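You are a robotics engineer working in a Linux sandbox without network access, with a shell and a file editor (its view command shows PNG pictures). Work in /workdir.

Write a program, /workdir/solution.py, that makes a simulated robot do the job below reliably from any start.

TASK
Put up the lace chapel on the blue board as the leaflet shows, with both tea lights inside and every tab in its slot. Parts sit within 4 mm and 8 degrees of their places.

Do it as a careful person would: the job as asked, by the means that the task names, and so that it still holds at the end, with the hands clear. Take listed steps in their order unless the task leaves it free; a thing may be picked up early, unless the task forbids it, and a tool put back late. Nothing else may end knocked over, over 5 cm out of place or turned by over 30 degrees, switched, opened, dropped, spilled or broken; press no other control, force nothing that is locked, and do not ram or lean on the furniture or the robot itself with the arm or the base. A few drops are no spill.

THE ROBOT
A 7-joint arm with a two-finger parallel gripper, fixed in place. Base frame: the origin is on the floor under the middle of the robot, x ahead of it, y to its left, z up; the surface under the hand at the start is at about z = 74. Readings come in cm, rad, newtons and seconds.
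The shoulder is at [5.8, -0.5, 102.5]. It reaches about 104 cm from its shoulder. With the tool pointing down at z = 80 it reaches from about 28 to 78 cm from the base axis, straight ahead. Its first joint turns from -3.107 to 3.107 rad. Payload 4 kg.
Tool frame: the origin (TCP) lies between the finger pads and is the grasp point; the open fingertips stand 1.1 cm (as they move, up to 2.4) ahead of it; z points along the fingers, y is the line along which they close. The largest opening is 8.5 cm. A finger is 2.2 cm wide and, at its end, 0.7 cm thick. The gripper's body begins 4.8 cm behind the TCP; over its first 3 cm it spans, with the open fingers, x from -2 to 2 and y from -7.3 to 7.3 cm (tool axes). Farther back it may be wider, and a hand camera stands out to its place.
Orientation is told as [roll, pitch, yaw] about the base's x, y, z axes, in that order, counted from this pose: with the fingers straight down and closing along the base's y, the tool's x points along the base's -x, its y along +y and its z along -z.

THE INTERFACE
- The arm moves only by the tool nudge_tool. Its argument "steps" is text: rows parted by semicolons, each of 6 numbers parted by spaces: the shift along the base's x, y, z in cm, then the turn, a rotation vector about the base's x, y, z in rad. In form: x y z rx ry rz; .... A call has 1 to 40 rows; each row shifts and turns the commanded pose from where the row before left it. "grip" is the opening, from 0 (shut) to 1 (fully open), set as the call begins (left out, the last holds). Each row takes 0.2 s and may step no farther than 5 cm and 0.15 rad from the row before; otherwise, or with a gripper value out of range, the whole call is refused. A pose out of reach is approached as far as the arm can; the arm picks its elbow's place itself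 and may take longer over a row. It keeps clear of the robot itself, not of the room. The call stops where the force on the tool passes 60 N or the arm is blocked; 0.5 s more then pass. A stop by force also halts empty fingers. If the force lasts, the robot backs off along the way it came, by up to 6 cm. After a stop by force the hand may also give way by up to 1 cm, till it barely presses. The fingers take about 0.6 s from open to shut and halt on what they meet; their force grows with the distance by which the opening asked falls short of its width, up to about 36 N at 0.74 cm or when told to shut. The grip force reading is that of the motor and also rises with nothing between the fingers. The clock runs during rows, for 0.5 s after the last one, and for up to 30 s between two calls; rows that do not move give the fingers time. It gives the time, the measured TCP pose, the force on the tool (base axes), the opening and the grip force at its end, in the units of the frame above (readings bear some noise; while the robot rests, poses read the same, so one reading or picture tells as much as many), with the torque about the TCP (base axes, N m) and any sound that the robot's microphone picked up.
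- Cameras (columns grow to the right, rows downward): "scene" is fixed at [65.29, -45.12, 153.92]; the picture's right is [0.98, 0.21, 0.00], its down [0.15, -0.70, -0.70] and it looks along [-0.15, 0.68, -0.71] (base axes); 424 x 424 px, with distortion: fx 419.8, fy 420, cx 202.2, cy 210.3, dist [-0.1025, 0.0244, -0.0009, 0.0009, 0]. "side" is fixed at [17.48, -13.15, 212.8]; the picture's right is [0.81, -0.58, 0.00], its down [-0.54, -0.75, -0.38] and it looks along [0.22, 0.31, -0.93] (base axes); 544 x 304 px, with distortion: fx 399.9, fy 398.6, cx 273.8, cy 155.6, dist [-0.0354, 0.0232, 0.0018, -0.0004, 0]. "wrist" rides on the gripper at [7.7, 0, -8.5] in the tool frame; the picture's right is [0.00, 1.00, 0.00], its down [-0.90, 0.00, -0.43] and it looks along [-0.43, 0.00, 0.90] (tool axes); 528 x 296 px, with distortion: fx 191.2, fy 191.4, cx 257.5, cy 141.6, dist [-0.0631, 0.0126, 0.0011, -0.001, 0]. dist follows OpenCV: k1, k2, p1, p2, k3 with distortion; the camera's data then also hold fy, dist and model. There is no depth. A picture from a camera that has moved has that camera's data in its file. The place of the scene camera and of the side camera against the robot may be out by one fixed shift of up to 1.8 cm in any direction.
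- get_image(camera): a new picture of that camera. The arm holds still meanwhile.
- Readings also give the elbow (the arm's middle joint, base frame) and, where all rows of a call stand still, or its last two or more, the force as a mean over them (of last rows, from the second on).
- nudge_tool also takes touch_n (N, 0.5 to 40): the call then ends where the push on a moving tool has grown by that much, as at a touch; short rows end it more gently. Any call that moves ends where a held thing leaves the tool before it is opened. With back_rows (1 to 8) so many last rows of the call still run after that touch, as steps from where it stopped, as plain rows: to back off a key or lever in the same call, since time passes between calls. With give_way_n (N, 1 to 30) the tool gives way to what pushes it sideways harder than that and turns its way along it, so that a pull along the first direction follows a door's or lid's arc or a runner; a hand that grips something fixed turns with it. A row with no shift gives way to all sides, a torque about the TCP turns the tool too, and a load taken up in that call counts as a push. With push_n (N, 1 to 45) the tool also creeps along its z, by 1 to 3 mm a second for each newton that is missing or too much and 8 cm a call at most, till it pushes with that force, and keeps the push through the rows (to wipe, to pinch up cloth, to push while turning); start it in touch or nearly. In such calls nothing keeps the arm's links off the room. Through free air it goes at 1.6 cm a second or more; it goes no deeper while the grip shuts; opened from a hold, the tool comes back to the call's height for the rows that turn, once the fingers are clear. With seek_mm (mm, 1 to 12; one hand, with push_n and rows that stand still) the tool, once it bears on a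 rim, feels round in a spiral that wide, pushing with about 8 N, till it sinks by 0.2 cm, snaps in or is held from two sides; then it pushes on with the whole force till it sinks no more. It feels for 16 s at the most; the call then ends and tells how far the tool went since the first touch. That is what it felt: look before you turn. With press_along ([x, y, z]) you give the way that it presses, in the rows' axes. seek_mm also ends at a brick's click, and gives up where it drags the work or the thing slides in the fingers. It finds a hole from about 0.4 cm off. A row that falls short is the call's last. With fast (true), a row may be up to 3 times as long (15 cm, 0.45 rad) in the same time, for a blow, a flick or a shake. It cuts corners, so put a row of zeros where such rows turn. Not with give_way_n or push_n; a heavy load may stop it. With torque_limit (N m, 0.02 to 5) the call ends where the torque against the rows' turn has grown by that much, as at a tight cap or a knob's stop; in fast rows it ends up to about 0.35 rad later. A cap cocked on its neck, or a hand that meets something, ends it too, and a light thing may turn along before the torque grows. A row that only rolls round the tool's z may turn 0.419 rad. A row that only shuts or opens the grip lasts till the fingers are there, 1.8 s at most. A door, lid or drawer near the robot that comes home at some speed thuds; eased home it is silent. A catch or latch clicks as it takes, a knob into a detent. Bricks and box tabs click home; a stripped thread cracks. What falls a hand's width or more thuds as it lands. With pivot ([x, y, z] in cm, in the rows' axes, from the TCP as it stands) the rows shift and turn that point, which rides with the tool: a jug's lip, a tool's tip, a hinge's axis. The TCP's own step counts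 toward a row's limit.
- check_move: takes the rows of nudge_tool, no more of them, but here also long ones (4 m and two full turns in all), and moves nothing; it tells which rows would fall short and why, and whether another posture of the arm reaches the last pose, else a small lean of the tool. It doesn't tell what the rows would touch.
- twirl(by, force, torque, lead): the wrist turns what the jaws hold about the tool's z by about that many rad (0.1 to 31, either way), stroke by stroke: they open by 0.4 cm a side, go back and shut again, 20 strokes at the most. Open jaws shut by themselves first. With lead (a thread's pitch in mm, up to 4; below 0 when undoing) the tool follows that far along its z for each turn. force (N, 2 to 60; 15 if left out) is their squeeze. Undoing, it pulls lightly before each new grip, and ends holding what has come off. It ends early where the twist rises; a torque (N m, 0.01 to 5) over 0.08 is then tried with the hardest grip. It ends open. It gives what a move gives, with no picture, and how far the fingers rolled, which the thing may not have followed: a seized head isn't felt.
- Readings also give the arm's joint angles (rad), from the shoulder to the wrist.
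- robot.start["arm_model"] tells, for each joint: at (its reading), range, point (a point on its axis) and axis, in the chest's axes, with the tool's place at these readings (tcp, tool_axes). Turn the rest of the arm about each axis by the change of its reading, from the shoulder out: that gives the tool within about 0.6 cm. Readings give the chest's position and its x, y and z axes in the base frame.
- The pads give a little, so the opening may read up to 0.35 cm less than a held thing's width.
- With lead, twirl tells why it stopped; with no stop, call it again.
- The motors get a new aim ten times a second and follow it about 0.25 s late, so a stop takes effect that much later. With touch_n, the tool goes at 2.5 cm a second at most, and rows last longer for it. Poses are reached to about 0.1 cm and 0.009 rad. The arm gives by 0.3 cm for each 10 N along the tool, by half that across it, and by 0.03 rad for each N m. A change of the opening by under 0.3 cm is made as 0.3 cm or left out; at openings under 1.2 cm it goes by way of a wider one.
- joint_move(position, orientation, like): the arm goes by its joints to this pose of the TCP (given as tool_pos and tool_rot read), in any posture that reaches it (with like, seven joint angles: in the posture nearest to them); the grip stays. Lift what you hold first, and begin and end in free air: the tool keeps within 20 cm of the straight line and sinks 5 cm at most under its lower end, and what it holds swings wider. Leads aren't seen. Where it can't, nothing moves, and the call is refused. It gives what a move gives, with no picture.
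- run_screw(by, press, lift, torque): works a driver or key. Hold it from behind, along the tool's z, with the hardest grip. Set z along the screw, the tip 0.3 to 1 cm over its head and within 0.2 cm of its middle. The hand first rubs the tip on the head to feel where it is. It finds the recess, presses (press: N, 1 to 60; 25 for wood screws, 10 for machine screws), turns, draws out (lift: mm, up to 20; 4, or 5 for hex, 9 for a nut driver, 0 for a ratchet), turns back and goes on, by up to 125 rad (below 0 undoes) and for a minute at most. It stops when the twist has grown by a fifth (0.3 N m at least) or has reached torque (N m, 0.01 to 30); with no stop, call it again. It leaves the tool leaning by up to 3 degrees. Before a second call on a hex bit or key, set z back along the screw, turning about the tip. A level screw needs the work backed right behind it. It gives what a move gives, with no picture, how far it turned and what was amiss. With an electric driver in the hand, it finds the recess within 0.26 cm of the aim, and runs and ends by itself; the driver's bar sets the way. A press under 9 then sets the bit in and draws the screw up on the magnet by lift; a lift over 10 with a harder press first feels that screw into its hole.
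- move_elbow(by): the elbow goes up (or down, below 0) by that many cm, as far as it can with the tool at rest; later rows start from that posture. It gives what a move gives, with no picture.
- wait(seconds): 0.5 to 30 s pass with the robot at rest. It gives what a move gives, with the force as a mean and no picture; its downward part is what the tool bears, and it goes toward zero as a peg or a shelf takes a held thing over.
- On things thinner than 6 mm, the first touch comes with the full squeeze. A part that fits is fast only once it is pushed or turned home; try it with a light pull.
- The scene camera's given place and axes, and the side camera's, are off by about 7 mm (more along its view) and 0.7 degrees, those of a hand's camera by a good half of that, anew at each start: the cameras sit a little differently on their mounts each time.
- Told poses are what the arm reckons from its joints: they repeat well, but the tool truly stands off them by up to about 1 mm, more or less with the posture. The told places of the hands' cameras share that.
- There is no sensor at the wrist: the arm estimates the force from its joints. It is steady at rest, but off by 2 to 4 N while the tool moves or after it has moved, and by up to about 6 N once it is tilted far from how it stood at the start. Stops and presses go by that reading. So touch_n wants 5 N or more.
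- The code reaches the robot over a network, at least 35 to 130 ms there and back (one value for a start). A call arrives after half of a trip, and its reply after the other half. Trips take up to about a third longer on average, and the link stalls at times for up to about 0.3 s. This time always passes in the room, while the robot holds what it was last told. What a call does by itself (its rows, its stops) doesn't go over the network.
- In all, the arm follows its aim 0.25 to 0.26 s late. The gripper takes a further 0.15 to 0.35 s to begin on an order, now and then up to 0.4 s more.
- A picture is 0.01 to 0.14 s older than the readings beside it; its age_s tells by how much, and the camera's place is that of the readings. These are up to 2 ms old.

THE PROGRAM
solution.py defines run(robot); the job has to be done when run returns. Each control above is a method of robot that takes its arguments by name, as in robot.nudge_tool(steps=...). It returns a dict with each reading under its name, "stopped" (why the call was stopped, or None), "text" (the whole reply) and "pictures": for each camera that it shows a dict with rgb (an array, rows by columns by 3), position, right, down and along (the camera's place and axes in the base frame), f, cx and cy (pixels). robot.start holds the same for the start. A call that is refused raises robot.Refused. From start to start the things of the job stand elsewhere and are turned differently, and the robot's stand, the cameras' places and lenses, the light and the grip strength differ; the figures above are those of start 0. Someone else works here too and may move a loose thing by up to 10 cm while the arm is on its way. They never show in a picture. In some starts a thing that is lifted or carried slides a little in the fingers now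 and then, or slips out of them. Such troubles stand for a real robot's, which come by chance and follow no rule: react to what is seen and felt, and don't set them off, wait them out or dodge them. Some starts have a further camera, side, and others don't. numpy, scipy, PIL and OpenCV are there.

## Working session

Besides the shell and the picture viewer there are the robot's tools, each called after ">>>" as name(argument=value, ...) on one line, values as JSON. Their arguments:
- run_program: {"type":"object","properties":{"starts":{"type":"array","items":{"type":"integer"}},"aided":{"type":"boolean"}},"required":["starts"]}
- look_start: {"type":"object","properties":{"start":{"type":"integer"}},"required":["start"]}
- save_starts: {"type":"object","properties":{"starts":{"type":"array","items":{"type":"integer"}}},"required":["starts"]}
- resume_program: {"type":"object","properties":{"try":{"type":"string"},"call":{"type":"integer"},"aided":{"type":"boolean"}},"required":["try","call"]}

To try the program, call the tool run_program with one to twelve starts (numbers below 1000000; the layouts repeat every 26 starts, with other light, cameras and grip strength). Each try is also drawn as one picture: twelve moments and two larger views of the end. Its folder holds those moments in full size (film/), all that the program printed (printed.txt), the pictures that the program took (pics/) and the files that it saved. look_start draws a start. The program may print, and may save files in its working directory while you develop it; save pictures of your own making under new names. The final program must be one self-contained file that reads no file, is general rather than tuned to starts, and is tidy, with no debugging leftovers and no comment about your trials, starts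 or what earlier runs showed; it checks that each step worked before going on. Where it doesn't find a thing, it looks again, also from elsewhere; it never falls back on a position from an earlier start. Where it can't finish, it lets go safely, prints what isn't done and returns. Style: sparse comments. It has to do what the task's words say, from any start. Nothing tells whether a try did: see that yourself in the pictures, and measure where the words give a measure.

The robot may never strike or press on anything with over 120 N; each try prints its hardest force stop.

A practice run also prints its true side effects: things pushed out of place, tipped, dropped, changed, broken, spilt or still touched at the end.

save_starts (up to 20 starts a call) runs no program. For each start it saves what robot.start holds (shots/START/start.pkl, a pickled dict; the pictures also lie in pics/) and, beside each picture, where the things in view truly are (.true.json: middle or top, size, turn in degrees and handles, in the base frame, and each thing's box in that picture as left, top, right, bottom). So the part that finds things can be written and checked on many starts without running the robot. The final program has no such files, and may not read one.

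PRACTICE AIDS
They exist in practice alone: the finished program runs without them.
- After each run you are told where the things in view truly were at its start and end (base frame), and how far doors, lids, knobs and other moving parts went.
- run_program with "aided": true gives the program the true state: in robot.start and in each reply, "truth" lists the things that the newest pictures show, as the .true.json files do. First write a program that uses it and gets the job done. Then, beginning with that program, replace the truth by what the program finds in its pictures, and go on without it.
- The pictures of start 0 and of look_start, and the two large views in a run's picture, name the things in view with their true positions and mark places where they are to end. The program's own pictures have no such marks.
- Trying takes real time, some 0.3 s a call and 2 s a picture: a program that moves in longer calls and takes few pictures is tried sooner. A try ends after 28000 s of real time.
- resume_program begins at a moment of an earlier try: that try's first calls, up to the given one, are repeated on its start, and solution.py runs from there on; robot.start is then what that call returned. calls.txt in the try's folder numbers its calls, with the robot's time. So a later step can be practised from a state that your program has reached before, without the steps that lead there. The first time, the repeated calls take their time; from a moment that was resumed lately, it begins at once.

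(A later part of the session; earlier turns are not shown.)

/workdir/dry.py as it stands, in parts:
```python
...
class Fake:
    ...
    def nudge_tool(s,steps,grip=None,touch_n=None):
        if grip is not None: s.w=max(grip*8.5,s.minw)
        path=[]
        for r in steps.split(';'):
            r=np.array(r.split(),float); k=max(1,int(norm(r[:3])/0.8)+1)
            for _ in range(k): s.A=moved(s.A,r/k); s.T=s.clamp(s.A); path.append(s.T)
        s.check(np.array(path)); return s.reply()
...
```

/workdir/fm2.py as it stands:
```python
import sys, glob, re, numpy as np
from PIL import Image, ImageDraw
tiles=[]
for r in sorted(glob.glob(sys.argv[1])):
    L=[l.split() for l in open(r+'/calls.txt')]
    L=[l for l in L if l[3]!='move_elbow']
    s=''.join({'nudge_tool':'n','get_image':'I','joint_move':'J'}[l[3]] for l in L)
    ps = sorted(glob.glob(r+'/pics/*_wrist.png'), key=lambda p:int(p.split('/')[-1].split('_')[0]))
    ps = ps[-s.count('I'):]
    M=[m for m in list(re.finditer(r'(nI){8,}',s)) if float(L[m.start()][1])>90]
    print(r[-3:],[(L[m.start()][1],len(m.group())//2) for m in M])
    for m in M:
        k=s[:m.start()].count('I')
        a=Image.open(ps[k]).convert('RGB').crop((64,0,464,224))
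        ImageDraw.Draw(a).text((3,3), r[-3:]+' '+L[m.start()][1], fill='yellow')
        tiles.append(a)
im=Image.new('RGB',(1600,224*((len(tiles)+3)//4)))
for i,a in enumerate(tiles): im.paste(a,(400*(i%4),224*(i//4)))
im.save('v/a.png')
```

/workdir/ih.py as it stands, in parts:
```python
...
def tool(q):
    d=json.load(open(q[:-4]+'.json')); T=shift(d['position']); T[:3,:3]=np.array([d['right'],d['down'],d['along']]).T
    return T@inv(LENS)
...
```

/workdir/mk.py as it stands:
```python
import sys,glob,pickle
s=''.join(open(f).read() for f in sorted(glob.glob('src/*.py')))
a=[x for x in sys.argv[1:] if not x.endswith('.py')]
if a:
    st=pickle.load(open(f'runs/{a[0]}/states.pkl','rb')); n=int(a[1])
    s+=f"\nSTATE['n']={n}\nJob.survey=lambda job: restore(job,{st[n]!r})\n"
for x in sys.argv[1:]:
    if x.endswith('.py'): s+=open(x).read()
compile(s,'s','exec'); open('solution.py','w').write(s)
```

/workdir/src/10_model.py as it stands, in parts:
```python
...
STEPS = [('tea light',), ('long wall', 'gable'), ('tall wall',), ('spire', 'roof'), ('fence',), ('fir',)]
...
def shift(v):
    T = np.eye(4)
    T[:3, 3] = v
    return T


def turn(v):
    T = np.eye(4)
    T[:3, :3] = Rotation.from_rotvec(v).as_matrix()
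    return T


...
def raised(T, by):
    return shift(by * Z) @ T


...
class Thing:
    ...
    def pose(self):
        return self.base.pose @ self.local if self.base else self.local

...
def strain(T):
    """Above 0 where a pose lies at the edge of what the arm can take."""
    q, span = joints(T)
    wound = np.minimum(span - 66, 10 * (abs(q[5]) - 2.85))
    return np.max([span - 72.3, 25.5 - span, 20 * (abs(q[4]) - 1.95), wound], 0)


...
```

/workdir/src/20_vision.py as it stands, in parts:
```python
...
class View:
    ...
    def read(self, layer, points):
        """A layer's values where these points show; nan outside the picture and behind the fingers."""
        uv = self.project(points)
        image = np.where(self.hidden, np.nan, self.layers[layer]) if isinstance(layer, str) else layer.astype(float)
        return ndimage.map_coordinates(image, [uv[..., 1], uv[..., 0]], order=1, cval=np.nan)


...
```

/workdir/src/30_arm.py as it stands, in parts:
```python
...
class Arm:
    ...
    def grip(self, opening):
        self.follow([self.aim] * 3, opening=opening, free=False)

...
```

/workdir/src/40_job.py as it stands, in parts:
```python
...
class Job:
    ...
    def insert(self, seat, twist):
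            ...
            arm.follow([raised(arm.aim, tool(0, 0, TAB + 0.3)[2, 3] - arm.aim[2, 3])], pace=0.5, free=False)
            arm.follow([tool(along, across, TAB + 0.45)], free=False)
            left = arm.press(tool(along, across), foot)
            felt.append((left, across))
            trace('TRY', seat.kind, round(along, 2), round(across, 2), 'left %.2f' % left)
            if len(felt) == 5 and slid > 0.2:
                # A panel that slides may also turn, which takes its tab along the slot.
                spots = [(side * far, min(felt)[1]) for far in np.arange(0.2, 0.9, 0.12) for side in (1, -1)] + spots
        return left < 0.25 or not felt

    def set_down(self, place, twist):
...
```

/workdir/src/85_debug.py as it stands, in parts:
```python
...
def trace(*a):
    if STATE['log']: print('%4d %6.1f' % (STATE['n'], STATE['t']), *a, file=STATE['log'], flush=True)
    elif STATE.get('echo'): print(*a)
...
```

View /workdir/v/a.png

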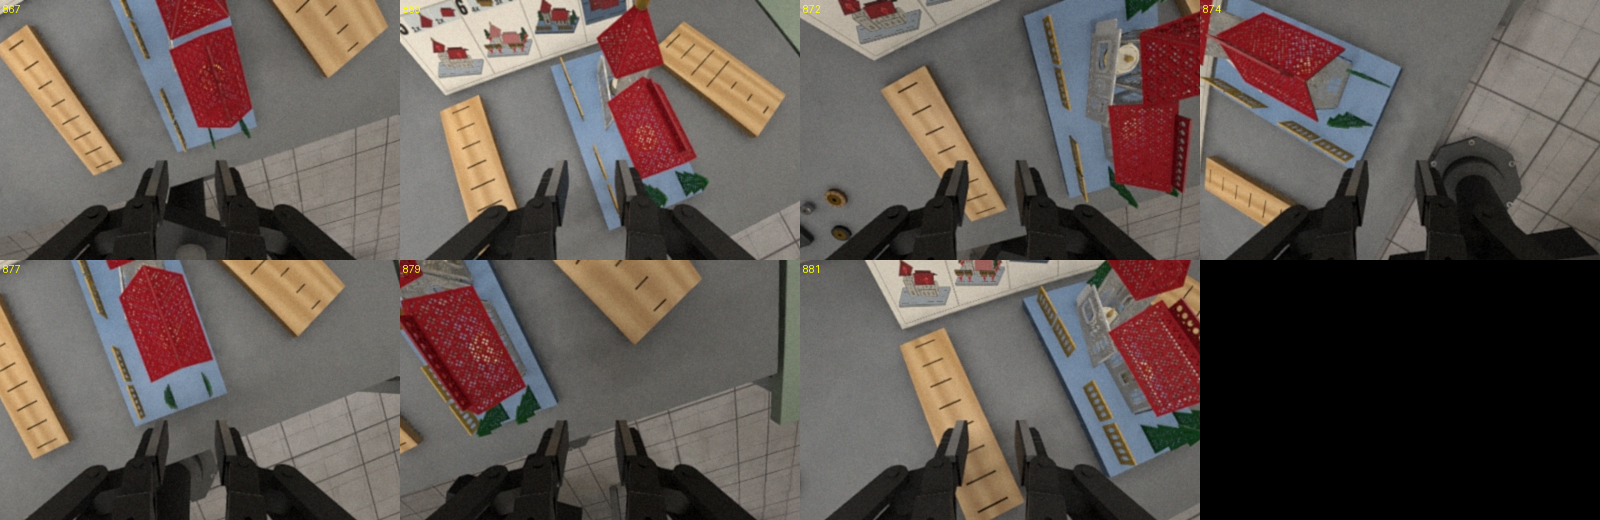

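```bash
cd /workdir && cp -r src src_bak14 && python3 - <<'E'
p='src/40_job.py'; s=open(p).read()
s=s.replace("        return left < 0.25 or not felt\n","        return -0.2 < left < (0.25 if felt else 0.7)\n"); open(p,'w').write(s)
E
cat > x/swung.py <<'E'

_ins=Job.insert; _done=Counter()
def _swung(job,seat,twist):
    rng=np.random.default_rng(int(abs(job.board.pose[0,3])))
    which,side=rng.integers(2,5),rng.choice([-1,1])
    if not job.grip.run and seat.kind=='tall wall':
        _done[seat.kind]+=1
        if _done[seat.kind]==which:
            tip=shift(1.2*Z)
            opts=[tip@turn(s*0.43*Y)@inv(tip)@job.hold for s in (side,-side)]
            opts=[h for h in opts if strain(raised(seat.pose@twist@inv(h),6))<0.3] or opts
            job.hold=opts[0]; trace('FORCED swung',which)
    return _ins(job,seat,twist)
Job.insert=_swung
STEPS[3:]=[]
Job.review=lambda job: True
E
python3 mk.py x/swung.py; grep -h -B0 "TRY.*left -0.[2-9]" runs/*/log.txt | head; grep -l "TRY.*left -0.[2-9]" runs/*/log.txt
```

```text
1162 1346.4 TRY fir 0.6 0 toolside 1 left -0.48
--
1918 3532.1 TRY fence 0.0 0.09 left -0.29
--
 928 1864.8 TRY tall wall 0 0 left -0.38
--
1181 2215.5 TRY fence 0 0 left -0.30
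--
 581  813.6 TRY fir -0.09 0.0 left -0.32
--
runs/013_start2/log.txt
runs/021_start10/log.txt
runs/021_start13/log.txt
runs/021_start5/log.txt
runs/022_start106/log.txt
runs/023_start123/log.txt
runs/024_start132/log.txt
runs/032_start392/log.txt
runs/048_start577/log.txt
runs/055_start594/log.txt
runs/061_start617/log.txt
```

>>> run_program(starts=[676,3,9,15,20,24])

```text
start 676: the program ran to its end; ended at 947 s after 733 calls; force stops 0; side effects: none; picture: runs/076_start676/film.png
truly, at the start (base frame, cm): blue slotted board middle [55.3, 22.1, 75.1], turned -136.0 degrees; lace fence middle [28.5, 31.1, 76.8], turned -41.0 degrees; lace fence middle [31.0, 34.0, 76.8], turned -41.0 degrees; lace fence middle [33.4, 36.9, 76.8], turned -41.0 degrees; lace fence middle [35.9, 39.7, 76.8], turned -41.0 degrees; tall lace wall middle [38.5, 42.7, 81.1], turned -41.0 degrees; tall lace wall middle [41.0, 45.6, 81.1], turned -41.0 degrees; tall lace wall middle [43.5, 48.4, 81.1], turned -41.0 degrees; tall lace wall middle [46.0, 51.3, 81.1], turned -41.0 degrees; lace fir middle [69.6, -2.6, 79.2], turned -20.0 degrees; lace fir middle [70.9, 1.0, 79.2], turned -20.0 degrees; lace fir middle [72.2, 4.5, 79.2], turned -20.0 degrees; long lace wall middle [73.5, 8.1, 77.9], turned -20.0 degrees; long lace wall middle [74.7, 11.7, 77.9], turned -20.0 degrees; lace gable middle [76.0, 15.3, 79.9], turned -20.0 degrees; lace gable middle [77.3, 18.9, 79.9], turned -20.0 degrees
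truly, at the end (base frame, cm): blue slotted board middle [55.3, 22.2, 75.1], turned -136.0 degrees; lace fence middle [28.4, 30.9, 76.8], turned -41.0 degrees; lace fence middle [30.9, 33.8, 76.8], turned -41.0 degrees; lace fence middle [33.4, 36.7, 76.8], turned -41.0 degrees; lace fence middle [35.9, 39.5, 76.8], turned -41.0 degrees; tall lace wall middle [60.1, 22.9, 81.1], turned 134.0 degrees; tall lace wall middle [64.1, 22.9, 81.1], turned -136.0 degrees; tall lace wall middle [60.3, 26.9, 81.1], turned -136.0 degrees; tall lace wall middle [64.2, 26.8, 81.1], turned 134.0 degrees; lace fir middle [69.6, -2.7, 79.2], turned -19.0 degrees; lace fir middle [70.9, 0.9, 79.2], turned -19.0 degrees; lace fir middle [72.2, 4.4, 79.2], turned -19.0 degrees; long lace wall middle [56.9, 14.8, 77.9], turned 44.0 degrees; long lace wall middle [51.9, 20.0, 77.9], turned 44.0 degrees; lace gable middle [50.5, 13.6, 79.9], turned -46.0 degrees; lace gable middle [58.4, 21.3, 79.9], turned -46.0 degrees
Not in place: 1 x spire, 1 x roof, 4 x fence, 3 x fir

start 3: the program ran to its end; ended at 1085 s after 797 calls; force stops 0; side effects: none; picture: runs/076_start3/film.png
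truly, at the start (base frame, cm): blue slotted board middle [49.2, 28.7, 75.1], turned -65.0 degrees; lace fence middle [24.2, 39.3, 76.8], turned -45.0 degrees; lace fence middle [26.9, 42.0, 76.8], turned -45.0 degrees; lace fence middle [29.6, 44.7, 76.8], turned -45.0 degrees; lace fence middle [32.3, 47.4, 76.8], turned -45.0 degrees; tall lace wall middle [35.1, 50.1, 81.1], turned -45.0 degrees; tall lace wall middle [37.8, 52.8, 81.1], turned -45.0 degrees; tall lace wall middle [40.5, 55.5, 81.1], turned -45.0 degrees; tall lace wall middle [43.2, 58.2, 81.1], turned -45.0 degrees; lace fir middle [61.8, 4.4, 79.2], turned -48.0 degrees; lace fir middle [64.6, 7.0, 79.2], turned -48.0 degrees; lace fir middle [67.4, 9.6, 79.2], turned -48.0 degrees; long lace wall middle [70.2, 12.1, 77.9], turned -48.0 degrees; long lace wall middle [73.0, 14.7, 77.9], turned -48.0 degrees; lace gable middle [75.9, 17.2, 79.9], turned -48.0 degrees; lace gable middle [78.7, 19.8, 79.9], turned -48.0 degrees
truly, at the end (base frame, cm): blue slotted board middle [49.2, 28.7, 75.1], turned -66.0 degrees; lace fence middle [24.2, 39.3, 76.8], turned -45.0 degrees; lace fence middle [26.9, 42.0, 76.8], turned -45.0 degrees; lace fence middle [29.6, 44.7, 76.8], turned -45.0 degrees; lace fence middle [32.3, 47.3, 76.8], turned -45.0 degrees; tall lace wall middle [50.0, 33.5, 81.1], turned -156.0 degrees; tall lace wall middle [46.4, 34.9, 81.1], turned -66.0 degrees; tall lace wall middle [47.9, 38.4, 81.1], turned 24.0 degrees; tall lace wall middle [51.5, 37.2, 81.1], turned -66.0 degrees; lace fir middle [61.8, 4.2, 79.2], turned -48.0 degrees; lace fir middle [64.6, 6.8, 79.2], turned -48.0 degrees; lace fir middle [67.4, 9.3, 79.2], turned -48.0 degrees; long lace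 wall middle [50.0, 24.9, 77.9], turned 114.0 degrees; long lace wall middle [56.6, 27.8, 77.9], turned 114.0 degrees; lace gable middle [55.6, 21.3, 79.9], turned 24.0 degrees; lace gable middle [51.1, 31.3, 79.9], turned 24.0 degrees
Not in place: 1 x spire, 1 x roof, 4 x fence, 3 x fir

start 9: the program ran to its end; ended at 873 s after 723 calls; force stops 0; side effects: none; picture: runs/076_start9/film.png
truly, at the start (base frame, cm): blue slotted board middle [43.3, -23.8, 75.1], turned 176.0 degrees; lace fence middle [38.0, -6.7, 76.8], turned -83.0 degrees; lace fence middle [41.8, -6.2, 76.8], turned -83.0 degrees; lace fence middle [45.6, -5.8, 76.8], turned -83.0 degrees; lace fence middle [49.3, -5.3, 76.8], turned -83.0 degrees; tall lace wall middle [53.2, -4.9, 81.1], turned -83.0 degrees; tall lace wall middle [57.0, -4.4, 81.1], turned -83.0 degrees; tall lace wall middle [60.8, -4.0, 81.1], turned -83.0 degrees; tall lace wall middle [64.6, -3.5, 81.1], turned -83.0 degrees; lace fir middle [33.8, -51.5, 79.2], turned -102.0 degrees; lace fir middle [37.5, -52.3, 79.2], turned -102.0 degrees; lace fir middle [41.2, -53.0, 79.2], turned -102.0 degrees; long lace wall middle [44.9, -53.8, 77.9], turned -102.0 degrees; long lace wall middle [48.7, -54.6, 77.9], turned -102.0 degrees; lace gable middle [52.4, -55.4, 79.9], turned -102.0 degrees; lace gable middle [56.1, -56.1, 79.9], turned -102.0 degrees
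truly, at the end (base frame, cm): blue slotted board middle [43.3, -23.7, 75.1], turned 176.0 degrees; lace fence middle [38.0, -6.7, 76.8], turned -83.0 degrees; lace fence middle [41.7, -6.2, 76.8], turned -83.0 degrees; lace fence middle [45.5, -5.8, 76.8], turned -83.0 degrees; lace fence middle [49.3, -5.4, 76.8], turned -83.0 degrees; tall lace wall middle [50.1, -24.2, 81.1], turned -4.0 degrees; tall lace wall middle [47.3, -26.9, 81.1], turned -94.0 degrees; tall lace wall middle [52.8, -27.2, 81.1], turned -94.0 degrees; tall lace wall middle [49.7, -30.0, 81.1], turned -4.0 degrees; lace fir middle [33.8, -51.4, 79.2], turned -102.0 degrees; lace fir middle [37.5, -52.1, 79.2], turned -102.0 degrees; lace fir middle [41.2, -52.9, 79.2], turned -102.0 degrees; long lace wall middle [38.9, -29.8, 77.9], turned -4.0 degrees; long lace wall middle [39.4, -22.7, 77.9], turned -4.0 degrees; lace gable middle [44.7, -26.6, 79.9], turned -94.0 degrees; lace gable middle [33.7, -25.8, 79.9], turned 86.0 degrees
Not in place: 1 x spire, 1 x roof, 4 x fence, 3 x fir

start 15: the program ran to its end; ended at 919 s after 714 calls; force stops 0; side effects: none; picture: runs/076_start15/film.png
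truly, at the start (base frame, cm): blue slotted board middle [48.5, -22.6, 75.1], turned -14.0 degrees; lace fence middle [34.4, 1.0, 76.8], turned -94.0 degrees; lace fence middle [38.2, 0.7, 76.8], turned -94.0 degrees; lace fence middle [42.0, 0.4, 76.8], turned -94.0 degrees; lace fence middle [45.8, 0.1, 76.8], turned -94.0 degrees; tall lace wall middle [49.7, -0.2, 81.1], turned -94.0 degrees; tall lace wall middle [53.5, -0.5, 81.1], turned -94.0 degrees; tall lace wall middle [57.3, -0.8, 81.1], turned -94.0 degrees; tall lace wall middle [61.1, -1.0, 81.1], turned -94.0 degrees; lace fir middle [33.3, -42.4, 79.2], turned -94.0 degrees; lace fir middle [37.0, -42.7, 79.2], turned -94.0 degrees; lace fir middle [40.8, -42.9, 79.2], turned -94.0 degrees; long lace wall middle [44.6, -43.2, 77.9], turned -94.0 degrees; long lace wall middle [48.4, -43.4, 77.9], turned -94.0 degrees; lace gable middle [52.2, -43.7, 79.9], turned -94.0 degrees; lace gable middle [56.0, -43.9, 79.9], turned -94.0 degrees
truly, at the end (base frame, cm): blue slotted board middle [48.5, -22.6, 75.1], turned -14.0 degrees; lace fence middle [34.3, 1.0, 76.8], turned -94.0 degrees; lace fence middle [38.1, 0.7, 76.8], turned -94.0 degrees; lace fence middle [41.9, 0.4, 76.8], turned -94.0 degrees; lace fence middle [45.7, 0.1, 76.8], turned -94.0 degrees; tall lace wall middle [45.4, -18.9, 81.1], turned 76.0 degrees; tall lace wall middle [41.8, -21.1, 81.1], turned 166.0 degrees; tall lace wall middle [40.1, -17.6, 81.1], turned 76.0 degrees; tall lace wall middle [43.3, -15.3, 81.1], turned 166.0 degrees; lace fir middle [33.2, -42.4, 79.2], turned -94.0 degrees; lace fir middle [37.0, -42.7, 79.2], turned -94.0 degrees; lace fir middle [40.7, -42.9, 79.2], turned -94.0 degrees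; long lace wall middle [52.1, -24.3, 77.9], turned -14.0 degrees; long lace wall middle [53.9, -17.3, 77.9], turned -14.0 degrees; lace gable middle [58.3, -22.1, 79.9], turned -104.0 degrees; lace gable middle [47.7, -19.4, 79.9], turned -104.0 degrees
Not in place: 1 x spire, 1 x roof, 4 x fence, 3 x fir

start 20: the program ran to its end; ended at 888 s after 720 calls; force stops 0; side effects: none; picture: runs/076_start20/film.png
truly, at the start (base frame, cm): blue slotted board middle [50.1, 25.9, 75.1], turned 43.0 degrees; lace fence middle [27.7, 27.3, 76.8], turned -40.0 degrees; lace fence middle [30.1, 30.2, 76.8], turned -40.0 degrees; lace fence middle [32.6, 33.1, 76.8], turned -40.0 degrees; lace fence middle [35.0, 36.0, 76.8], turned -40.0 degrees; tall lace wall middle [37.6, 39.0, 81.1], turned -40.0 degrees; tall lace wall middle [40.0, 41.9, 81.1], turned -40.0 degrees; tall lace wall middle [42.5, 44.8, 81.1], turned -40.0 degrees; tall lace wall middle [44.9, 47.7, 81.1], turned -40.0 degrees; lace fir middle [56.1, -5.2, 79.2], turned -52.0 degrees; lace fir middle [59.0, -2.9, 79.2], turned -52.0 degrees; lace fir middle [62.0, -0.5, 79.2], turned -52.0 degrees; long lace wall middle [65.0, 1.8, 77.9], turned -52.0 degrees; long lace wall middle [68.0, 4.2, 77.9], turned -52.0 degrees; lace gable middle [71.0, 6.5, 79.9], turned -52.0 degrees; lace gable middle [74.0, 8.9, 79.9], turned -52.0 degrees
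truly, at the end (base frame, cm): blue slotted board middle [50.1, 26.0, 75.1], turned 43.0 degrees; lace fence middle [27.6, 27.3, 76.8], turned -40.0 degrees; lace fence middle [30.1, 30.2, 76.8], turned -40.0 degrees; lace fence middle [32.5, 33.1, 76.8], turned -40.0 degrees; lace fence middle [35.0, 36.0, 76.8], turned -40.0 degrees; tall lace wall middle [45.1, 25.2, 81.1], turned -47.0 degrees; tall lace wall middle [45.1, 21.3, 81.1], turned -137.0 degrees; tall lace wall middle [41.2, 25.3, 81.1], turned -137.0 degrees; tall lace wall middle [41.0, 21.3, 81.1], turned 133.0 degrees; lace fir middle [56.1, -5.2, 79.2], turned -52.0 degrees; lace fir middle [59.1, -2.9, 79.2], turned -52.0 degrees; lace fir middle [62.1, -0.5, 79.2], turned -52.0 degrees; long lace wall middle [53.4, 28.1, 77.9], turned 43.0 degrees; long lace wall middle [48.5, 33.3, 77.9], turned 43.0 degrees; lace gable middle [46.9, 26.9, 79.9], turned -47.0 degrees; lace gable middle [54.9, 34.5, 79.9], turned -46.0 degrees
Not in place: 1 x spire, 1 x roof, 4 x fence, 3 x fir

start 24: the program ran to its end; ended at 991 s after 768 calls; force stops 0; side effects: none; picture: runs/076_start24/film.png
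truly, at the start (base frame, cm): blue slotted board middle [46.0, -10.3, 75.1], turned -6.0 degrees; lace fence middle [28.1, 10.5, 76.8], turned -95.0 degrees; lace fence middle [31.9, 10.2, 76.8], turned -95.0 degrees; lace fence middle [35.7, 9.9, 76.8], turned -95.0 degrees; lace fence middle [39.5, 9.6, 76.8], turned -95.0 degrees; tall lace wall middle [43.4, 9.3, 81.1], turned -95.0 degrees; tall lace wall middle [47.2, 9.0, 81.1], turned -95.0 degrees; tall lace wall middle [51.0, 8.7, 81.1], turned -95.0 degrees; tall lace wall middle [54.8, 8.4, 81.1], turned -95.0 degrees; lace fir middle [42.2, -36.1, 79.2], turned -98.0 degrees; lace fir middle [46.0, -36.6, 79.2], turned -98.0 degrees; lace fir middle [49.8, -37.2, 79.2], turned -98.0 degrees; long lace wall middle [53.5, -37.7, 77.9], turned -98.0 degrees; long lace wall middle [57.3, -38.2, 77.9], turned -98.0 degrees; lace gable middle [61.0, -38.8, 79.9], turned -98.0 degrees; lace gable middle [64.8, -39.3, 79.9], turned -98.0 degrees
truly, at the end (base frame, cm): blue slotted board middle [46.0, -10.3, 75.1], turned -6.0 degrees; lace fence middle [28.0, 10.5, 76.8], turned -95.0 degrees; lace fence middle [31.8, 10.2, 76.8], turned -95.0 degrees; lace fence middle [35.6, 9.9, 76.8], turned -95.0 degrees; lace fence middle [39.4, 9.6, 76.8], turned -95.0 degrees; tall lace wall middle [42.3, -7.1, 81.1], turned 84.0 degrees; tall lace wall middle [39.1, -9.8, 81.1], turned 174.0 degrees; tall lace wall middle [36.7, -6.5, 81.1], turned 84.0 degrees; tall lace wall middle [39.7, -4.0, 81.1], turned 174.0 degrees; lace fir middle [42.2, -36.1, 79.2], turned -98.0 degrees; lace fir middle [46.0, -36.6, 79.2], turned -98.0 degrees; lace fir middle [49.8, -37.2, 79.2], turned -98.0 degrees; long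 lace wall middle [49.8, -11.5, 77.9], turned -6.0 degrees; long lace wall middle [50.5, -4.3, 77.9], turned -6.0 degrees; lace gable middle [55.6, -8.5, 79.9], turned -96.0 degrees; lace gable middle [44.7, -7.3, 79.9], turned 84.0 degrees
Not in place: 1 x spire, 1 x roof, 4 x fence, 3 x fir
```

```bash
cd /workdir && for r in runs/076_*; do echo == $r; sed -n '/FORCED/,$p' $r/log.txt | grep -E "FORCED|TRY|TROUBLE|FOUND|SLID|PUSH|==|rescue" | cut -c1-170 | head -24; done; for r in 032_start392 048_start577 055_start594 061_start617; do grep -H "TRY.*left -0.[2-9]" runs/$r/log.txt; done
```

```text
== runs/076_start15
 253  376.5 FORCED swung 2
 265  396.0 TRY tall wall 0 0 left 0.82
 277  405.5 SLID -0.36
 283  410.4 TRY tall wall 0 0 left 1.19
 289  415.4 TRY tall wall -0.09 0.0 left 1.20
 295  420.3 TRY tall wall 0.09 0.0 left 1.18
 301  425.5 TRY tall wall 0.0 -0.09 left 1.19
 307  430.5 TRY tall wall 0.0 0.09 left 1.19
 313  435.4 TRY tall wall -0.09 -0.09 left 1.20
 326  445.8 SLID -0.01
 332  450.7 TRY tall wall -0.09 0.09 left 1.18
 338  455.7 TRY tall wall 0.09 -0.09 left 1.18
 344  460.7 TRY tall wall 0.09 0.09 left 1.20
 350  465.6 TRY tall wall -0.18 0.0 left 1.18
 356  470.6 TRY tall wall 0.18 0.0 left 1.16
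 362  475.6 TRY tall wall -0.18 -0.09 left 1.18
 374  485.1 SLID -0.03
 380  490.1 TRY tall wall -0.18 0.09 left 1.17
 386  495.1 TRY tall wall 0.18 -0.09 left 1.19
 392  500.1 TRY tall wall 0.18 0.09 left 1.17
 398  505.0 TRY tall wall -0.27 0.0 left 1.15
 404  510.1 TRY tall wall 0.27 0.0 left 1.17
 410  515.1 TRY tall wall 0.0 -0.18 left 1.17
 423  525.5 SLID -0.05
== runs/076_start20
 303  439.1 FORCED swung 4
 315  456.7 TRY tall wall 0 0 left 0.81
 327  465.7 SLID -0.38
 333  470.5 TRY tall wall 0 0 left 1.19
 339  475.2 TRY tall wall -0.09 0.0 left 1.18
 345  479.9 TRY tall wall 0.09 0.0 left 1.18
 351  484.7 TRY tall wall 0.0 -0.09 left 1.18
 357  489.4 TRY tall wall 0.0 0.09 left 1.15
 363  494.1 TRY tall wall -0.09 -0.09 left 1.17
 375  503.1 SLID -0.03
 381  507.6 TRY tall wall -0.09 0.09 left 1.18
 387  512.6 TRY tall wall 0.09 -0.09 left 1.20
 393  517.3 TRY tall wall 0.09 0.09 left 1.17
 399  522.2 TRY tall wall -0.18 0.0 left 1.19
 405  527.1 TRY tall wall 0.18 0.0 left 1.20
 411  531.8 TRY tall wall -0.18 -0.09 left 1.19
 423  540.8 SLID -0.02
 429  545.7 TRY tall wall -0.18 0.09 left 1.22
 435  550.4 TRY tall wall 0.18 -0.09 left 1.21
 441  555.2 TRY tall wall 0.18 0.09 left 1.19
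 447  560.1 TRY tall wall -0.27 0.0 left 1.17
 452  564.1 TRY tall wall 0.27 0.0 left 1.39
 457  567.9 TRY tall wall 0.0 -0.18 left 1.38
 469  576.9 SLID 0.19
== runs/076_start24
 327  478.2 FORCED swung 4
 339  499.8 TRY tall wall 0 0 left 0.86
 352  510.1 SLID -0.35
 358  515.1 TRY tall wall 0 0 left 1.17
 364  520.2 TRY tall wall -0.09 0.0 left 1.20
 370  525.2 TRY tall wall 0.09 0.0 left 1.20
 376  530.4 TRY tall wall 0.0 -0.09 left 1.19
 382  535.5 TRY tall wall 0.0 0.09 left 1.19
 388  540.5 TRY tall wall -0.09 -0.09 left 1.18
 401  551.0 SLID -0.04
 407  556.0 TRY tall wall -0.09 0.09 left 1.18
 413  561.2 TRY tall wall 0.09 -0.09 left 1.19
 419  566.2 TRY tall wall 0.09 0.09 left 1.20
 425  571.3 TRY tall wall -0.18 0.0 left 1.16
 431  576.3 TRY tall wall 0.18 0.0 left 1.18
 437  581.3 TRY tall wall -0.18 -0.09 left 1.17
 450  591.7 SLID -0.06
 456  596.7 TRY tall wall -0.18 0.09 left 1.21
 462  601.8 TRY tall wall 0.18 -0.09 left 1.20
 468  606.8 TRY tall wall 0.18 0.09 left 1.24
 474  611.8 TRY tall wall -0.27 0.0 left 1.22
 480  616.8 TRY tall wall 0.27 0.0 left 1.19
 486  621.8 TRY tall wall 0.0 -0.18 left 1.20
 499  632.3 SLID -0.05
== runs/076_start3
 326  477.8 FORCED swung 2
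 338  494.6 TRY tall wall 0 0 left 0.80
 350  504.0 SLID -0.37
 356  509.1 TRY tall wall 0 0 left 1.19
 362  514.0 TRY tall wall -0.09 0.0 left 1.18
 368  519.0 TRY tall wall 0.09 0.0 left 1.16
 374  523.9 TRY tall wall 0.0 -0.09 left 1.16
 380  528.8 TRY tall wall 0.0 0.09 left 1.19
 386  534.0 TRY tall wall -0.09 -0.09 left 1.18
 399  544.1 SLID -0.03
 405  549.1 TRY tall wall -0.09 0.09 left 1.18
 411  554.0 TRY tall wall 0.09 -0.09 left 1.19
 417  559.0 TRY tall wall 0.09 0.09 left 1.16
 423  565.4 TRY tall wall -0.18 0.0 left 1.17
 429  570.3 TRY tall wall 0.18 0.0 left 1.19
 435  575.3 TRY tall wall -0.18 -0.09 left 1.19
 447  584.8 SLID 0.00
 453  589.8 TRY tall wall -0.18 0.09 left 1.18
 459  594.7 TRY tall wall 0.18 -0.09 left 1.18
 465  599.6 TRY tall wall 0.18 0.09 left 1.18
 471  604.6 TRY tall wall -0.27 0.0 left 1.15
 477  609.5 TRY tall wall 0.27 0.0 left 1.21
 483  614.5 TRY tall wall 0.0 -0.18 left 1.16
 495  624.1 SLID -0.04
== runs/076_start676
 311  455.5 FORCED swung 4
 322  473.6 TRY tall wall 0 0 left 0.85
 335  483.9 SLID -0.37
 341  488.9 TRY tall wall 0 0 left 1.18
 347  493.8 TRY tall wall -0.09 0.0 left 1.24
 353  498.7 TRY tall wall 0.09 0.0 left 1.21
 359  503.6 TRY tall wall 0.0 -0.09 left 1.19
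 365  508.6 TRY tall wall 0.0 0.09 left 1.22
 371  513.5 TRY tall wall -0.09 -0.09 left 1.23
 384  523.7 SLID 0.00
 390  528.7 TRY tall wall -0.09 0.09 left 1.21
 396  533.6 TRY tall wall 0.09 -0.09 left 1.21
 402  538.6 TRY tall wall 0.09 0.09 left 1.17
 408  543.5 TRY tall wall -0.18 0.0 left 1.20
 414  548.6 TRY tall wall 0.18 0.0 left 1.21
 420  554.3 TRY tall wall -0.18 -0.09 left 1.20
 432  563.8 SLID -0.02
 438  568.9 TRY tall wall -0.18 0.09 left 1.24
 444  574.1 TRY tall wall 0.18 -0.09 left 1.24
 449  578.6 TRY tall wall 0.18 0.09 left 1.25
 455  583.5 TRY tall wall -0.27 0.0 left 1.22
 461  588.6 TRY tall wall 0.27 0.0 left 1.22
 467  593.6 TRY tall wall 0.0 -0.18 left 1.22
 480  604.1 SLID 0.00
== runs/076_start9
 293  403.9 FORCED swung 3
 304  417.5 TRY tall wall 0 0 left 0.86
 317  427.1 SLID -0.34
 323  431.8 TRY tall wall 0 0 left 1.18
 329  436.4 TRY tall wall -0.09 0.0 left 1.19
 335  441.1 TRY tall wall 0.09 0.0 left 1.18
 341  445.7 TRY tall wall 0.0 -0.09 left 1.16
 347  450.4 TRY tall wall 0.0 0.09 left 1.16
 353  455.0 TRY tall wall -0.09 -0.09 left 1.14
 365  463.9 SLID -0.07
 371  468.5 TRY tall wall -0.09 0.09 left 1.19
 377  473.2 TRY tall wall 0.09 -0.09 left 1.20
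 383  477.8 TRY tall wall 0.09 0.09 left 1.19
 389  482.5 TRY tall wall -0.18 0.0 left 1.22
 395  487.2 TRY tall wall 0.18 0.0 left 1.19
 401  491.8 TRY tall wall -0.18 -0.09 left 1.20
 414  501.4 SLID -0.02
 420  506.1 TRY tall wall -0.18 0.09 left 1.21
 426  510.7 TRY tall wall 0.18 -0.09 left 1.19
 432  515.4 TRY tall wall 0.18 0.09 left 1.17
 438  520.0 TRY tall wall -0.27 0.0 left 1.19
 444  524.7 TRY tall wall 0.27 0.0 left 1.19
 450  529.3 TRY tall wall 0.0 -0.18 left 1.17
 462  538.2 SLID -0.03
runs/032_start392/log.txt: 654  861.9 TRY fir 0.09 0.0 left -0.24
runs/048_start577/log.txt: 495  728.9 TRY fence 0 0 left -0.31
runs/055_start594/log.txt: 230  336.9 TRY long wall 0 0 left -0.32
runs/061_start617/log.txt: 565  844.7 TRY fence 0 0 left -0.25
```

```bash
cd /workdir && for r in runs/076_*; do echo == $r; sed -n '/FORCED/,$p' $r/log.txt | grep -E "TROUBLE|FOUND|PUSH|==" | cut -c1-150 | head -8; done; ls runs/075_start676; sed -n 1,3p runs/075_start676/calls.txt | cut -c1-200; python3 fm2.py 'runs/075_start676'
```

```text
== runs/076_start15
 573  649.0 TROUBLE the tall wall does not go into its slot [  40.02  -16.58 -104.2 ] 86.53
 603  714.7 FOUND 1.40 ('tall wall', [[-0.023, -0.996, -0.082, 57.235], [-0.284, 0.085, -0.955, 0.898], [0.959, 0.001, -0.284, 80.132], [0.0, 0.0, 0.0
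 654  821.7 FOUND 1.82 ('tall wall', [[0.25, -0.968, 0.028, 39.837], [0.968, 0.25, -0.008, -17.446], [0.0, 0.029, 1.0, 74.662], [0.0, 0.0, 0.0, 1.0]])
 654  821.7 == tall wall [53.3  -0.41 85.61] to [ -6.8   0.  180. ] grasp [ 0.  -0.  11.5] lean 0 cost 0.8
 683  876.6 == tall wall [49.52 -0.1  85.59] to [ -4.    2.8 -90. ] grasp [ 0.  -0.  11.5] lean 0 cost 1.9
== runs/076_start20
 619  694.3 TROUBLE the tall wall does not go into its slot [ 45.87  24.69 -46.73] 86.91
 646  742.8 FOUND 1.23 ('tall wall', [[0.189, -0.658, -0.729, 38.271], [-0.167, -0.753, 0.636, 38.004], [-0.968, 0.001, -0.252, 79.771], [0.0, 0.0, 0.
 689  837.7 FOUND 1.64 ('tall wall', [[-0.768, -0.64, -0.005, 37.36], [0.64, -0.768, -0.009, 39.014], [0.001, -0.01, 1.0, 74.65], [0.0, 0.0, 0.0, 1.0]
 689  837.7 == tall wall [ 37.38  38.98 139.82] to [ -4.    2.8 -90. ] grasp [ 0.  -0.  11.5] lean 0 cost 1.9
== runs/076_start24
 649  756.5 TROUBLE the tall wall does not go into its slot [ 42.21  -8.1  -95.72] 86.31
 676  804.4 FOUND 1.09 ('tall wall', [[-0.001, 0.996, 0.085, 42.787], [-0.001, -0.085, 0.996, 5.461], [1.0, 0.001, 0.001, 78.345], [0.0, 0.0, 0.0, 1.0
 693  843.3 FOUND 1.21 ('tall wall', [[0.0, -0.996, 0.085, 42.819], [-0.002, 0.085, 0.996, 5.865], [-1.0, -0.0, -0.002, 78.364], [0.0, 0.0, 0.0, 1.0]]
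 736  938.4 FOUND 1.82 ('tall wall', [[0.08, -0.997, 0.021, 54.507], [0.997, 0.08, -0.002, 8.363], [0.001, 0.022, 1.0, 74.643], [0.0, 0.0, 0.0, 1.0]])
 736  938.4 == tall wall [54.52  8.34 85.3 ] to [ -4.    2.8 -90. ] grasp [ 0.  -0.  11.5] lean 0 cost 1.9
== runs/076_start3
 642  750.6 TROUBLE the tall wall does not go into its slot [47.45 38.69 24.5 ] 87.1
 667  797.7 FOUND 1.07 ('tall wall', [[0.227, -0.701, 0.676, 39.376], [-0.143, -0.71, -0.689, 56.323], [0.963, 0.06, -0.262, 79.854], [0.0, 0.0, 0.0, 
 683  838.6 FOUND 1.16 ('tall wall', [[0.195, -0.711, 0.676, 39.453], [-0.193, -0.704, -0.684, 56.345], [0.962, 0.003, -0.274, 80.004], [0.0, 0.0, 0.0
 738 1000.9 FOUND 1.74 ('tall wall', [[0.909, -0.417, 0.013, 47.806], [0.417, 0.908, -0.032, 38.695], [0.001, 0.034, 0.999, 74.645], [0.0, 0.0, 0.0, 1
 738 1000.9 == tall wall [ 37.66  52.72 134.83] to [ -6.8   0.  180. ] grasp [ 0.  -0.  11.5] lean 0 cost 1.0
 766 1047.8 == tall wall [ 34.93  50.09 134.89] to [ -4.    2.8 -90. ] grasp [ 0.  -0.  11.5] lean 0 cost 1.6
== runs/076_start676
 631  730.8 TROUBLE the tall wall does not go into its slot [ 60.23  22.62 -45.81] 86.77
 660  797.8 FOUND 1.48 ('tall wall', [[-0.227, -0.631, -0.742, 41.058], [-0.196, -0.717, 0.669, 41.016], [-0.954, 0.297, 0.039, 78.136], [0.0, 0.0, 0.
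 701  895.2 FOUND 1.59 ('tall wall', [[-0.75, -0.661, 0.02, 38.456], [0.661, -0.75, 0.022, 42.373], [-0.0, 0.03, 1.0, 74.627], [0.0, 0.0, 0.0, 1.0]])
 701  895.2 == tall wall [ 38.45  42.38 139.02] to [ -4.    2.8 -90. ] grasp [ 0.  -0.  11.5] lean 0 cost 1.8
== runs/076_start9
 612  653.7 TROUBLE the tall wall does not go into its slot [ 47.01 -27.   -94.4 ] 86.54
 639  707.1 FOUND 1.25 ('tall wall', [[0.033, -0.994, 0.105, 56.766], [-0.277, -0.11, -0.955, -2.931], [0.96, 0.002, -0.279, 80.171], [0.0, 0.0, 0.0, 
 680  807.7 FOUND 1.59 ('tall wall', [[0.078, -0.997, -0.004, 47.169], [0.997, 0.078, -0.006, -26.856], [0.007, -0.003, 1.0, 74.709], [0.0, 0.0, 0.0, 
 680  807.7 == tall wall [53.14 -4.98 96.79] to [ -6.8   0.  180. ] grasp [-0.   0.  11.5] lean 0 cost 0.3
calls.txt
film
film.png
pics
printed.txt
solution.py
1 2.4 s nudge_tool
2 9.8 s joint_move
3 9.9 s get_image
676 [('410.8', 8), ('525.9', 8), ('631.0', 10), ('744.4', 10), ('1131.5', 15), ('1249.6', 15)]
```

```bash
cd /workdir && python3 - <<'E'
from ih import *
import glob
for q in sorted(glob.glob('keep/pics676/*_wrist.png')):
    n=int(q.split('/')[-1][:3])
    if 330<n<520: T=tool(q); print(n,T[:3,3].round(2),T[:3,2].round(2))
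E
```

```text
331 [48.07 39.29 92.04] [ 0.31  0.15 -0.94]
333 [45.67 12.91 91.96] [ 0.31  0.15 -0.94]
335 [50.39 21.13 94.62] [ 0.58  0.28 -0.76]
337 [56.5  13.84 95.52] [ 0.31  0.15 -0.94]
339 [48.27 22.49 92.21] [ 0.58  0.29 -0.76]
351 [41.61 51.11 94.01] [-0.54  0.46 -0.7 ]
353 [35.69 44.31 94.1 ] [-0.54  0.47 -0.7 ]
356 [ 34.56  34.97 103.52] [ 0.  0. -1.]
358 [12.56 40.66 91.91] [ 0.39  0.51 -0.77]
361 [41.62 51.07 80.87] [-0.53  0.46 -0.71]
376 [40.98 42.78 95.41] [ 0.  0. -1.]
378 [31.17 57.21 91.99] [ 0. -0. -1.]
380 [38.65 29.84 93.99] [ 0.21  0.27 -0.94]
382 [50.58 42.69 91.91] [-0.01 -0.   -1.  ]
384 [54.08 34.33 92.03] [-0.  0. -1.]
387 [41.66 34.36 92.03] [ 0.21  0.27 -0.94]
390 [28.67 41.19 91.99] [-0.  0. -1.]
393 [50.76 50.74 91.95] [-0.   -0.01 -1.  ]
406 [ 57.95  25.07 110.98] [ 0.3  -0.31 -0.9 ]
408 [57.78 25.01 93.95] [ 0.3  -0.31 -0.9 ]
426 [54.49 19.72 98.79] [ 0.  0. -1.]
428 [61.33 40.17 92.81] [-0. -0. -1.]
430 [47.78 35.61 92.03] [ 0.31  0.14 -0.94]
432 [51.37  8.12 91.87] [ 0.6   0.25 -0.76]
435 [61.46  5.33 92.7 ] [ 0. -0. -1.]
437 [42.04 32.8  92.01] [ 0.59  0.25 -0.77]
440 [48.79 22.52 93.5 ] [ 0.59  0.25 -0.77]
443 [47.82 18.   91.98] [ 0.6   0.25 -0.76]
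447 [38.45 42.42 95.08] [-0.01  0.   -1.  ]
449 [38.46 42.25 91.41] [ 0.  0. -1.]
454 [38.48 42.3  88.64] [ 0.  0. -1.]
457 [ 60.14  26.72 104.3 ] [-0. -0. -1.]
459 [60.2  26.83 91.3 ] [ 0. -0. -1.]
478 [29.12 52.09 93.98] [ 0. -0. -1.]
480 [29.22 52.14 84.38] [-0.  0. -1.]
484 [29.2  52.15 81.43] [-0.  0. -1.]
491 [27.51 45.1  95.84] [-0.  0. -1.]
493 [22.02 66.1  92.01] [-0. -0. -1.]
495 [23.37 35.69 92.03] [ 0.14  0.31 -0.94]
497 [17.99 42.75 92.04] [ 0.14  0.31 -0.94]
500 [11.6 53.5 92. ] [ 0.  0. -1.]
502 [15.63 37.7  91.99] [ 0.14  0.31 -0.94]
504 [42.08 39.81 92.06] [ 0.14  0.31 -0.94]
506 [46.65 53.46 92.05] [-0. -0. -1.]
508 [29.17 52.2  92.03] [ 0.  0. -1.]
510 [29.14 52.25 84.33] [ 0.  0. -1.]
514 [29.21 52.24 81.45] [-0. -0. -1.]
517 [ 54.55  17.34 101.88] [-0.01 -0.01 -1.  ]
519 [54.51 17.36 90.85] [-0.01 -0.01 -1.  ]
```

```bash
cd /workdir && sed -n 455,480p runs/075_start676/calls.txt | tr '\n' ';'; cat > solution.py <<'E'
def run(robot):
    s=robot.start
    print(s['tool_pos'],s['force'],s['grip_width'])
    robot.get_image(camera='wrist'); robot.get_image(camera='scene')
    for i in range(10):
        r=robot.nudge_tool(steps='0 0 -0.2 0 0 0'); print(r['tool_pos'],r['force'],r['moment'],r['grip_width'])
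    robot.get_image(camera='wrist'); robot.get_image(camera='scene')
E
```

```text
455 761.5 s get_image;456 764.5 s nudge_tool;457 764.6 s get_image;458 772.9 s nudge_tool;459 773.0 s get_image;460 775.0 s nudge_tool;461 775.0 s get_image;462 775.9 s nudge_tool;463 777.6 s nudge_tool;464 779.2 s nudge_tool;465 779.3 s get_image;466 780.9 s nudge_tool;467 786.5 s nudge_tool;468 786.6 s get_image;469 788.4 s nudge_tool;470 788.5 s get_image;471 789.3 s nudge_tool;472 791.5 s nudge_tool;473 792.3 s nudge_tool;474 793.1 s nudge_tool;475 793.9 s nudge_tool;476 794.6 s nudge_tool;477 795.4 s nudge_tool;478 797.0 s nudge_tool;479 799.0 s nudge_tool;480 799.1 s get_image;
```

>>> resume_program(try="075_start676", call=461)

```text
start 676: the program ran to its end; ended at 765 s after 14 calls; force stops 1, the hardest at 74 N; side effects: none; picture: runs/077_start676/film.png
truly, at the start (base frame, cm): blue slotted board middle [55.3, 22.1, 75.1], turned -136.0 degrees; lace fence middle [28.5, 31.1, 76.8], turned -41.0 degrees; lace fence middle [31.0, 34.0, 76.8], turned -41.0 degrees; lace fence middle [33.4, 36.9, 76.8], turned -41.0 degrees; lace fence middle [35.9, 39.7, 76.8], turned -41.0 degrees; tall lace wall middle [38.5, 42.7, 81.1], turned -41.0 degrees; tall lace wall middle [41.0, 45.6, 81.1], turned -41.0 degrees; tall lace wall middle [43.5, 48.4, 81.1], turned -41.0 degrees; tall lace wall middle [46.0, 51.3, 81.1], turned -41.0 degrees; lace fir middle [69.6, -2.6, 79.2], turned -20.0 degrees; lace fir middle [70.9, 1.0, 79.2], turned -20.0 degrees; lace fir middle [72.2, 4.5, 79.2], turned -20.0 degrees; long lace wall middle [73.5, 8.1, 77.9], turned -20.0 degrees; long lace wall middle [74.7, 11.7, 77.9], turned -20.0 degrees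; lace gable middle [76.0, 15.3, 79.9], turned -20.0 degrees; lace gable middle [77.3, 18.9, 79.9], turned -20.0 degrees
truly, at the end (base frame, cm): blue slotted board middle [55.4, 22.2, 75.1], turned -136.0 degrees; lace fence middle [27.3, 30.9, 76.8], turned -44.0 degrees; lace fence middle [29.9, 33.6, 76.8], turned -44.0 degrees; lace fence middle [32.6, 36.3, 76.8], turned -44.0 degrees; lace fence middle [35.2, 39.1, 76.8], turned -44.0 degrees; tall lace wall middle [37.8, 41.9, 81.1], turned -44.0 degrees; tall lace wall middle [28.7, 42.0, 76.9], turned -108.0 degrees; tall lace wall middle [64.2, 26.8, 81.1], turned 134.0 degrees; tall lace wall middle [64.1, 23.0, 81.1], turned -136.0 degrees; lace fir middle [69.6, -2.6, 79.2], turned -20.0 degrees; lace fir middle [70.9, 0.9, 79.2], turned -20.0 degrees; lace fir middle [72.2, 4.5, 79.2], turned -20.0 degrees; long lace wall middle [57.0, 14.9, 77.9], turned 44.0 degrees; long lace wall middle [52.0, 20.0, 77.9], turned 44.0 degrees; lace gable middle [50.5, 13.6, 79.9], turned -46.0 degrees; lace gable middle [58.5, 21.3, 79.9], turned -46.0 degrees
[18.99, -3.26, 90.92] [-3.8, -1.4, -0.2] 1.27
[19.03, -3.26, 90.75] [-3.4, -1.4, 0.1] [0.47, -0.36, -0.63] 1.27
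[19.02, -3.24, 90.51] [-3.5, -1.8, -0.4] [0.52, -0.27, -0.71] 1.27
[19.0, -3.25, 90.32] [-2.6, -1.9, 0.4] [0.41, -0.34, -0.54] 1.27
[19.0, -3.23, 90.14] [-2.7, -1.5, -0.2] [0.42, -0.28, -0.56] 1.27
[19.01, -3.22, 89.92] [-2.5, -1.9, -0.4] [0.46, -0.35, -0.48] 1.27
[19.01, -3.26, 89.75] [-2.9, -1.2, 0.2] [0.44, -0.25, -0.53] 1.27
[19.02, -3.22, 89.53] [-2.7, -2.0, -0.1] [0.5, -0.35, -0.43] 1.27
[19.02, -3.25, 89.31] [-2.3, -1.9, -0.3] [0.5, -0.36, -0.31] 1.27
[19.03, -3.24, 89.14] [-2.6, -1.6, -0.5] [0.53, -0.31, -0.28] 1.27
[19.03, -3.26, 88.93] [-2.3, -1.9, -0.5] [0.43, -0.27, -0.34] 1.27
```

```bash
cd /workdir && cp keep/final_075.py solution.py; cat keep/pics676/459_wrist.json | head -c 700; echo; python3 - <<'E'
import glob
ps=sorted(glob.glob('keep/pics676/*_wrist.png'))[1:]
L=[l.split() for l in open('runs/075_start676/calls.txt')]
G=[l for l in L if l[3]=='get_image']; print(len(ps),len(G),len(L))
m={g[0]:p.split('/')[-1][:3] for g,p in zip(G,ps)}
for a,b in zip(L,L[1:]):
    if 440<int(b[0])<520: print(b[0],'%.1f'%(float(b[1])-float(a[1])),b[3][:5],m.get(b[0],''),end=' | ')
E
```

```text
{"position": [65.6, 32.23, 99.71], "right": [0.6953, -0.7186, 0.0032], "down": [-0.6493, -0.6263, 0.4315], "along": [-0.3081, -0.3022, -0.9021], "f": 191.2, "cx": 257.5, "cy": 141.6, "fy": 191.4, "dist": [-0.0631, 0.0126, 0.0011, -0.001, 0], "model": "radial", "age_s": 0.05}
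202 202 823
441 2.0 nudge  | 442 1.7 nudge  | 443 0.1 get_i 491 | 444 2.8 nudge  | 445 0.1 get_i 493 | 446 4.0 nudge  | 447 0.1 get_i 495 | 448 2.4 nudge  | 449 0.1 get_i 497 | 450 2.2 nudge  | 451 0.1 get_i 500 | 452 2.4 nudge  | 453 0.1 get_i 502 | 454 2.6 nudge  | 455 0.1 get_i 504 | 456 3.0 nudge  | 457 0.1 get_i 506 | 458 8.3 nudge  | 459 0.1 get_i 508 | 460 2.0 nudge  | 461 0.0 get_i 510 | 462 0.9 nudge  | 463 1.7 nudge  | 464 1.6 nudge  | 465 0.1 get_i 514 | 466 1.6 nudge  | 467 5.6 nudge  | 468 0.1 get_i 517 | 469 1.8 nudge  | 470 0.1 get_i 519 | 471 0.8 nudge  | 472 2.2 nudge  | 473 0.8 nudge  | 474 0.8 nudge  | 475 0.8 nudge  | 476 0.7 nudge  | 477 0.8 nudge  | 478 1.6 nudge  | 479 2.0 nudge  | 480 0.1 get_i 530 | 481 2.3 nudge  | 482 0.1 get_i 532 | 483 2.2 nudge  | 484 0.1 get_i 534 | 485 2.6 nudge  | 486 0.1 get_i 536 | 487 3.3 nudge  | 488 0.1 get_i 538 | 489 4.2 nudge  | 490 0.1 get_i 540 | 491 4.3 nudge  | 492 1.6 nudge  | 493 0.1 get_i 543 | 494 1.2 nudge  | 495 0.1 get_i 545 | 496 0.8 nudge  | 497 2.4 nudge  | 498 1.5 nudge  | 499 0.1 get_i 549 | 500 1.7 nudge  | 501 6.4 nudge  | 502 0.1 get_i 552 | 503 1.4 nudge  | 504 0.1 get_i 554 | 505 0.8 nudge  | 506 2.2 nudge  | 507 0.8 nudge  | 508 0.8 nudge  | 509 0.8 nudge  | 510 0.7 nudge  | 511 0.8 nudge  | 512 0.8 nudge  | 513 0.8 nudge  | 514 1.4 nudge  | 515 2.0 nudge  | 516 0.1 get_i 567 | 517 2.0 nudge  | 518 0.1 get_i 569 | 519 2.8 nudge  | 
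```

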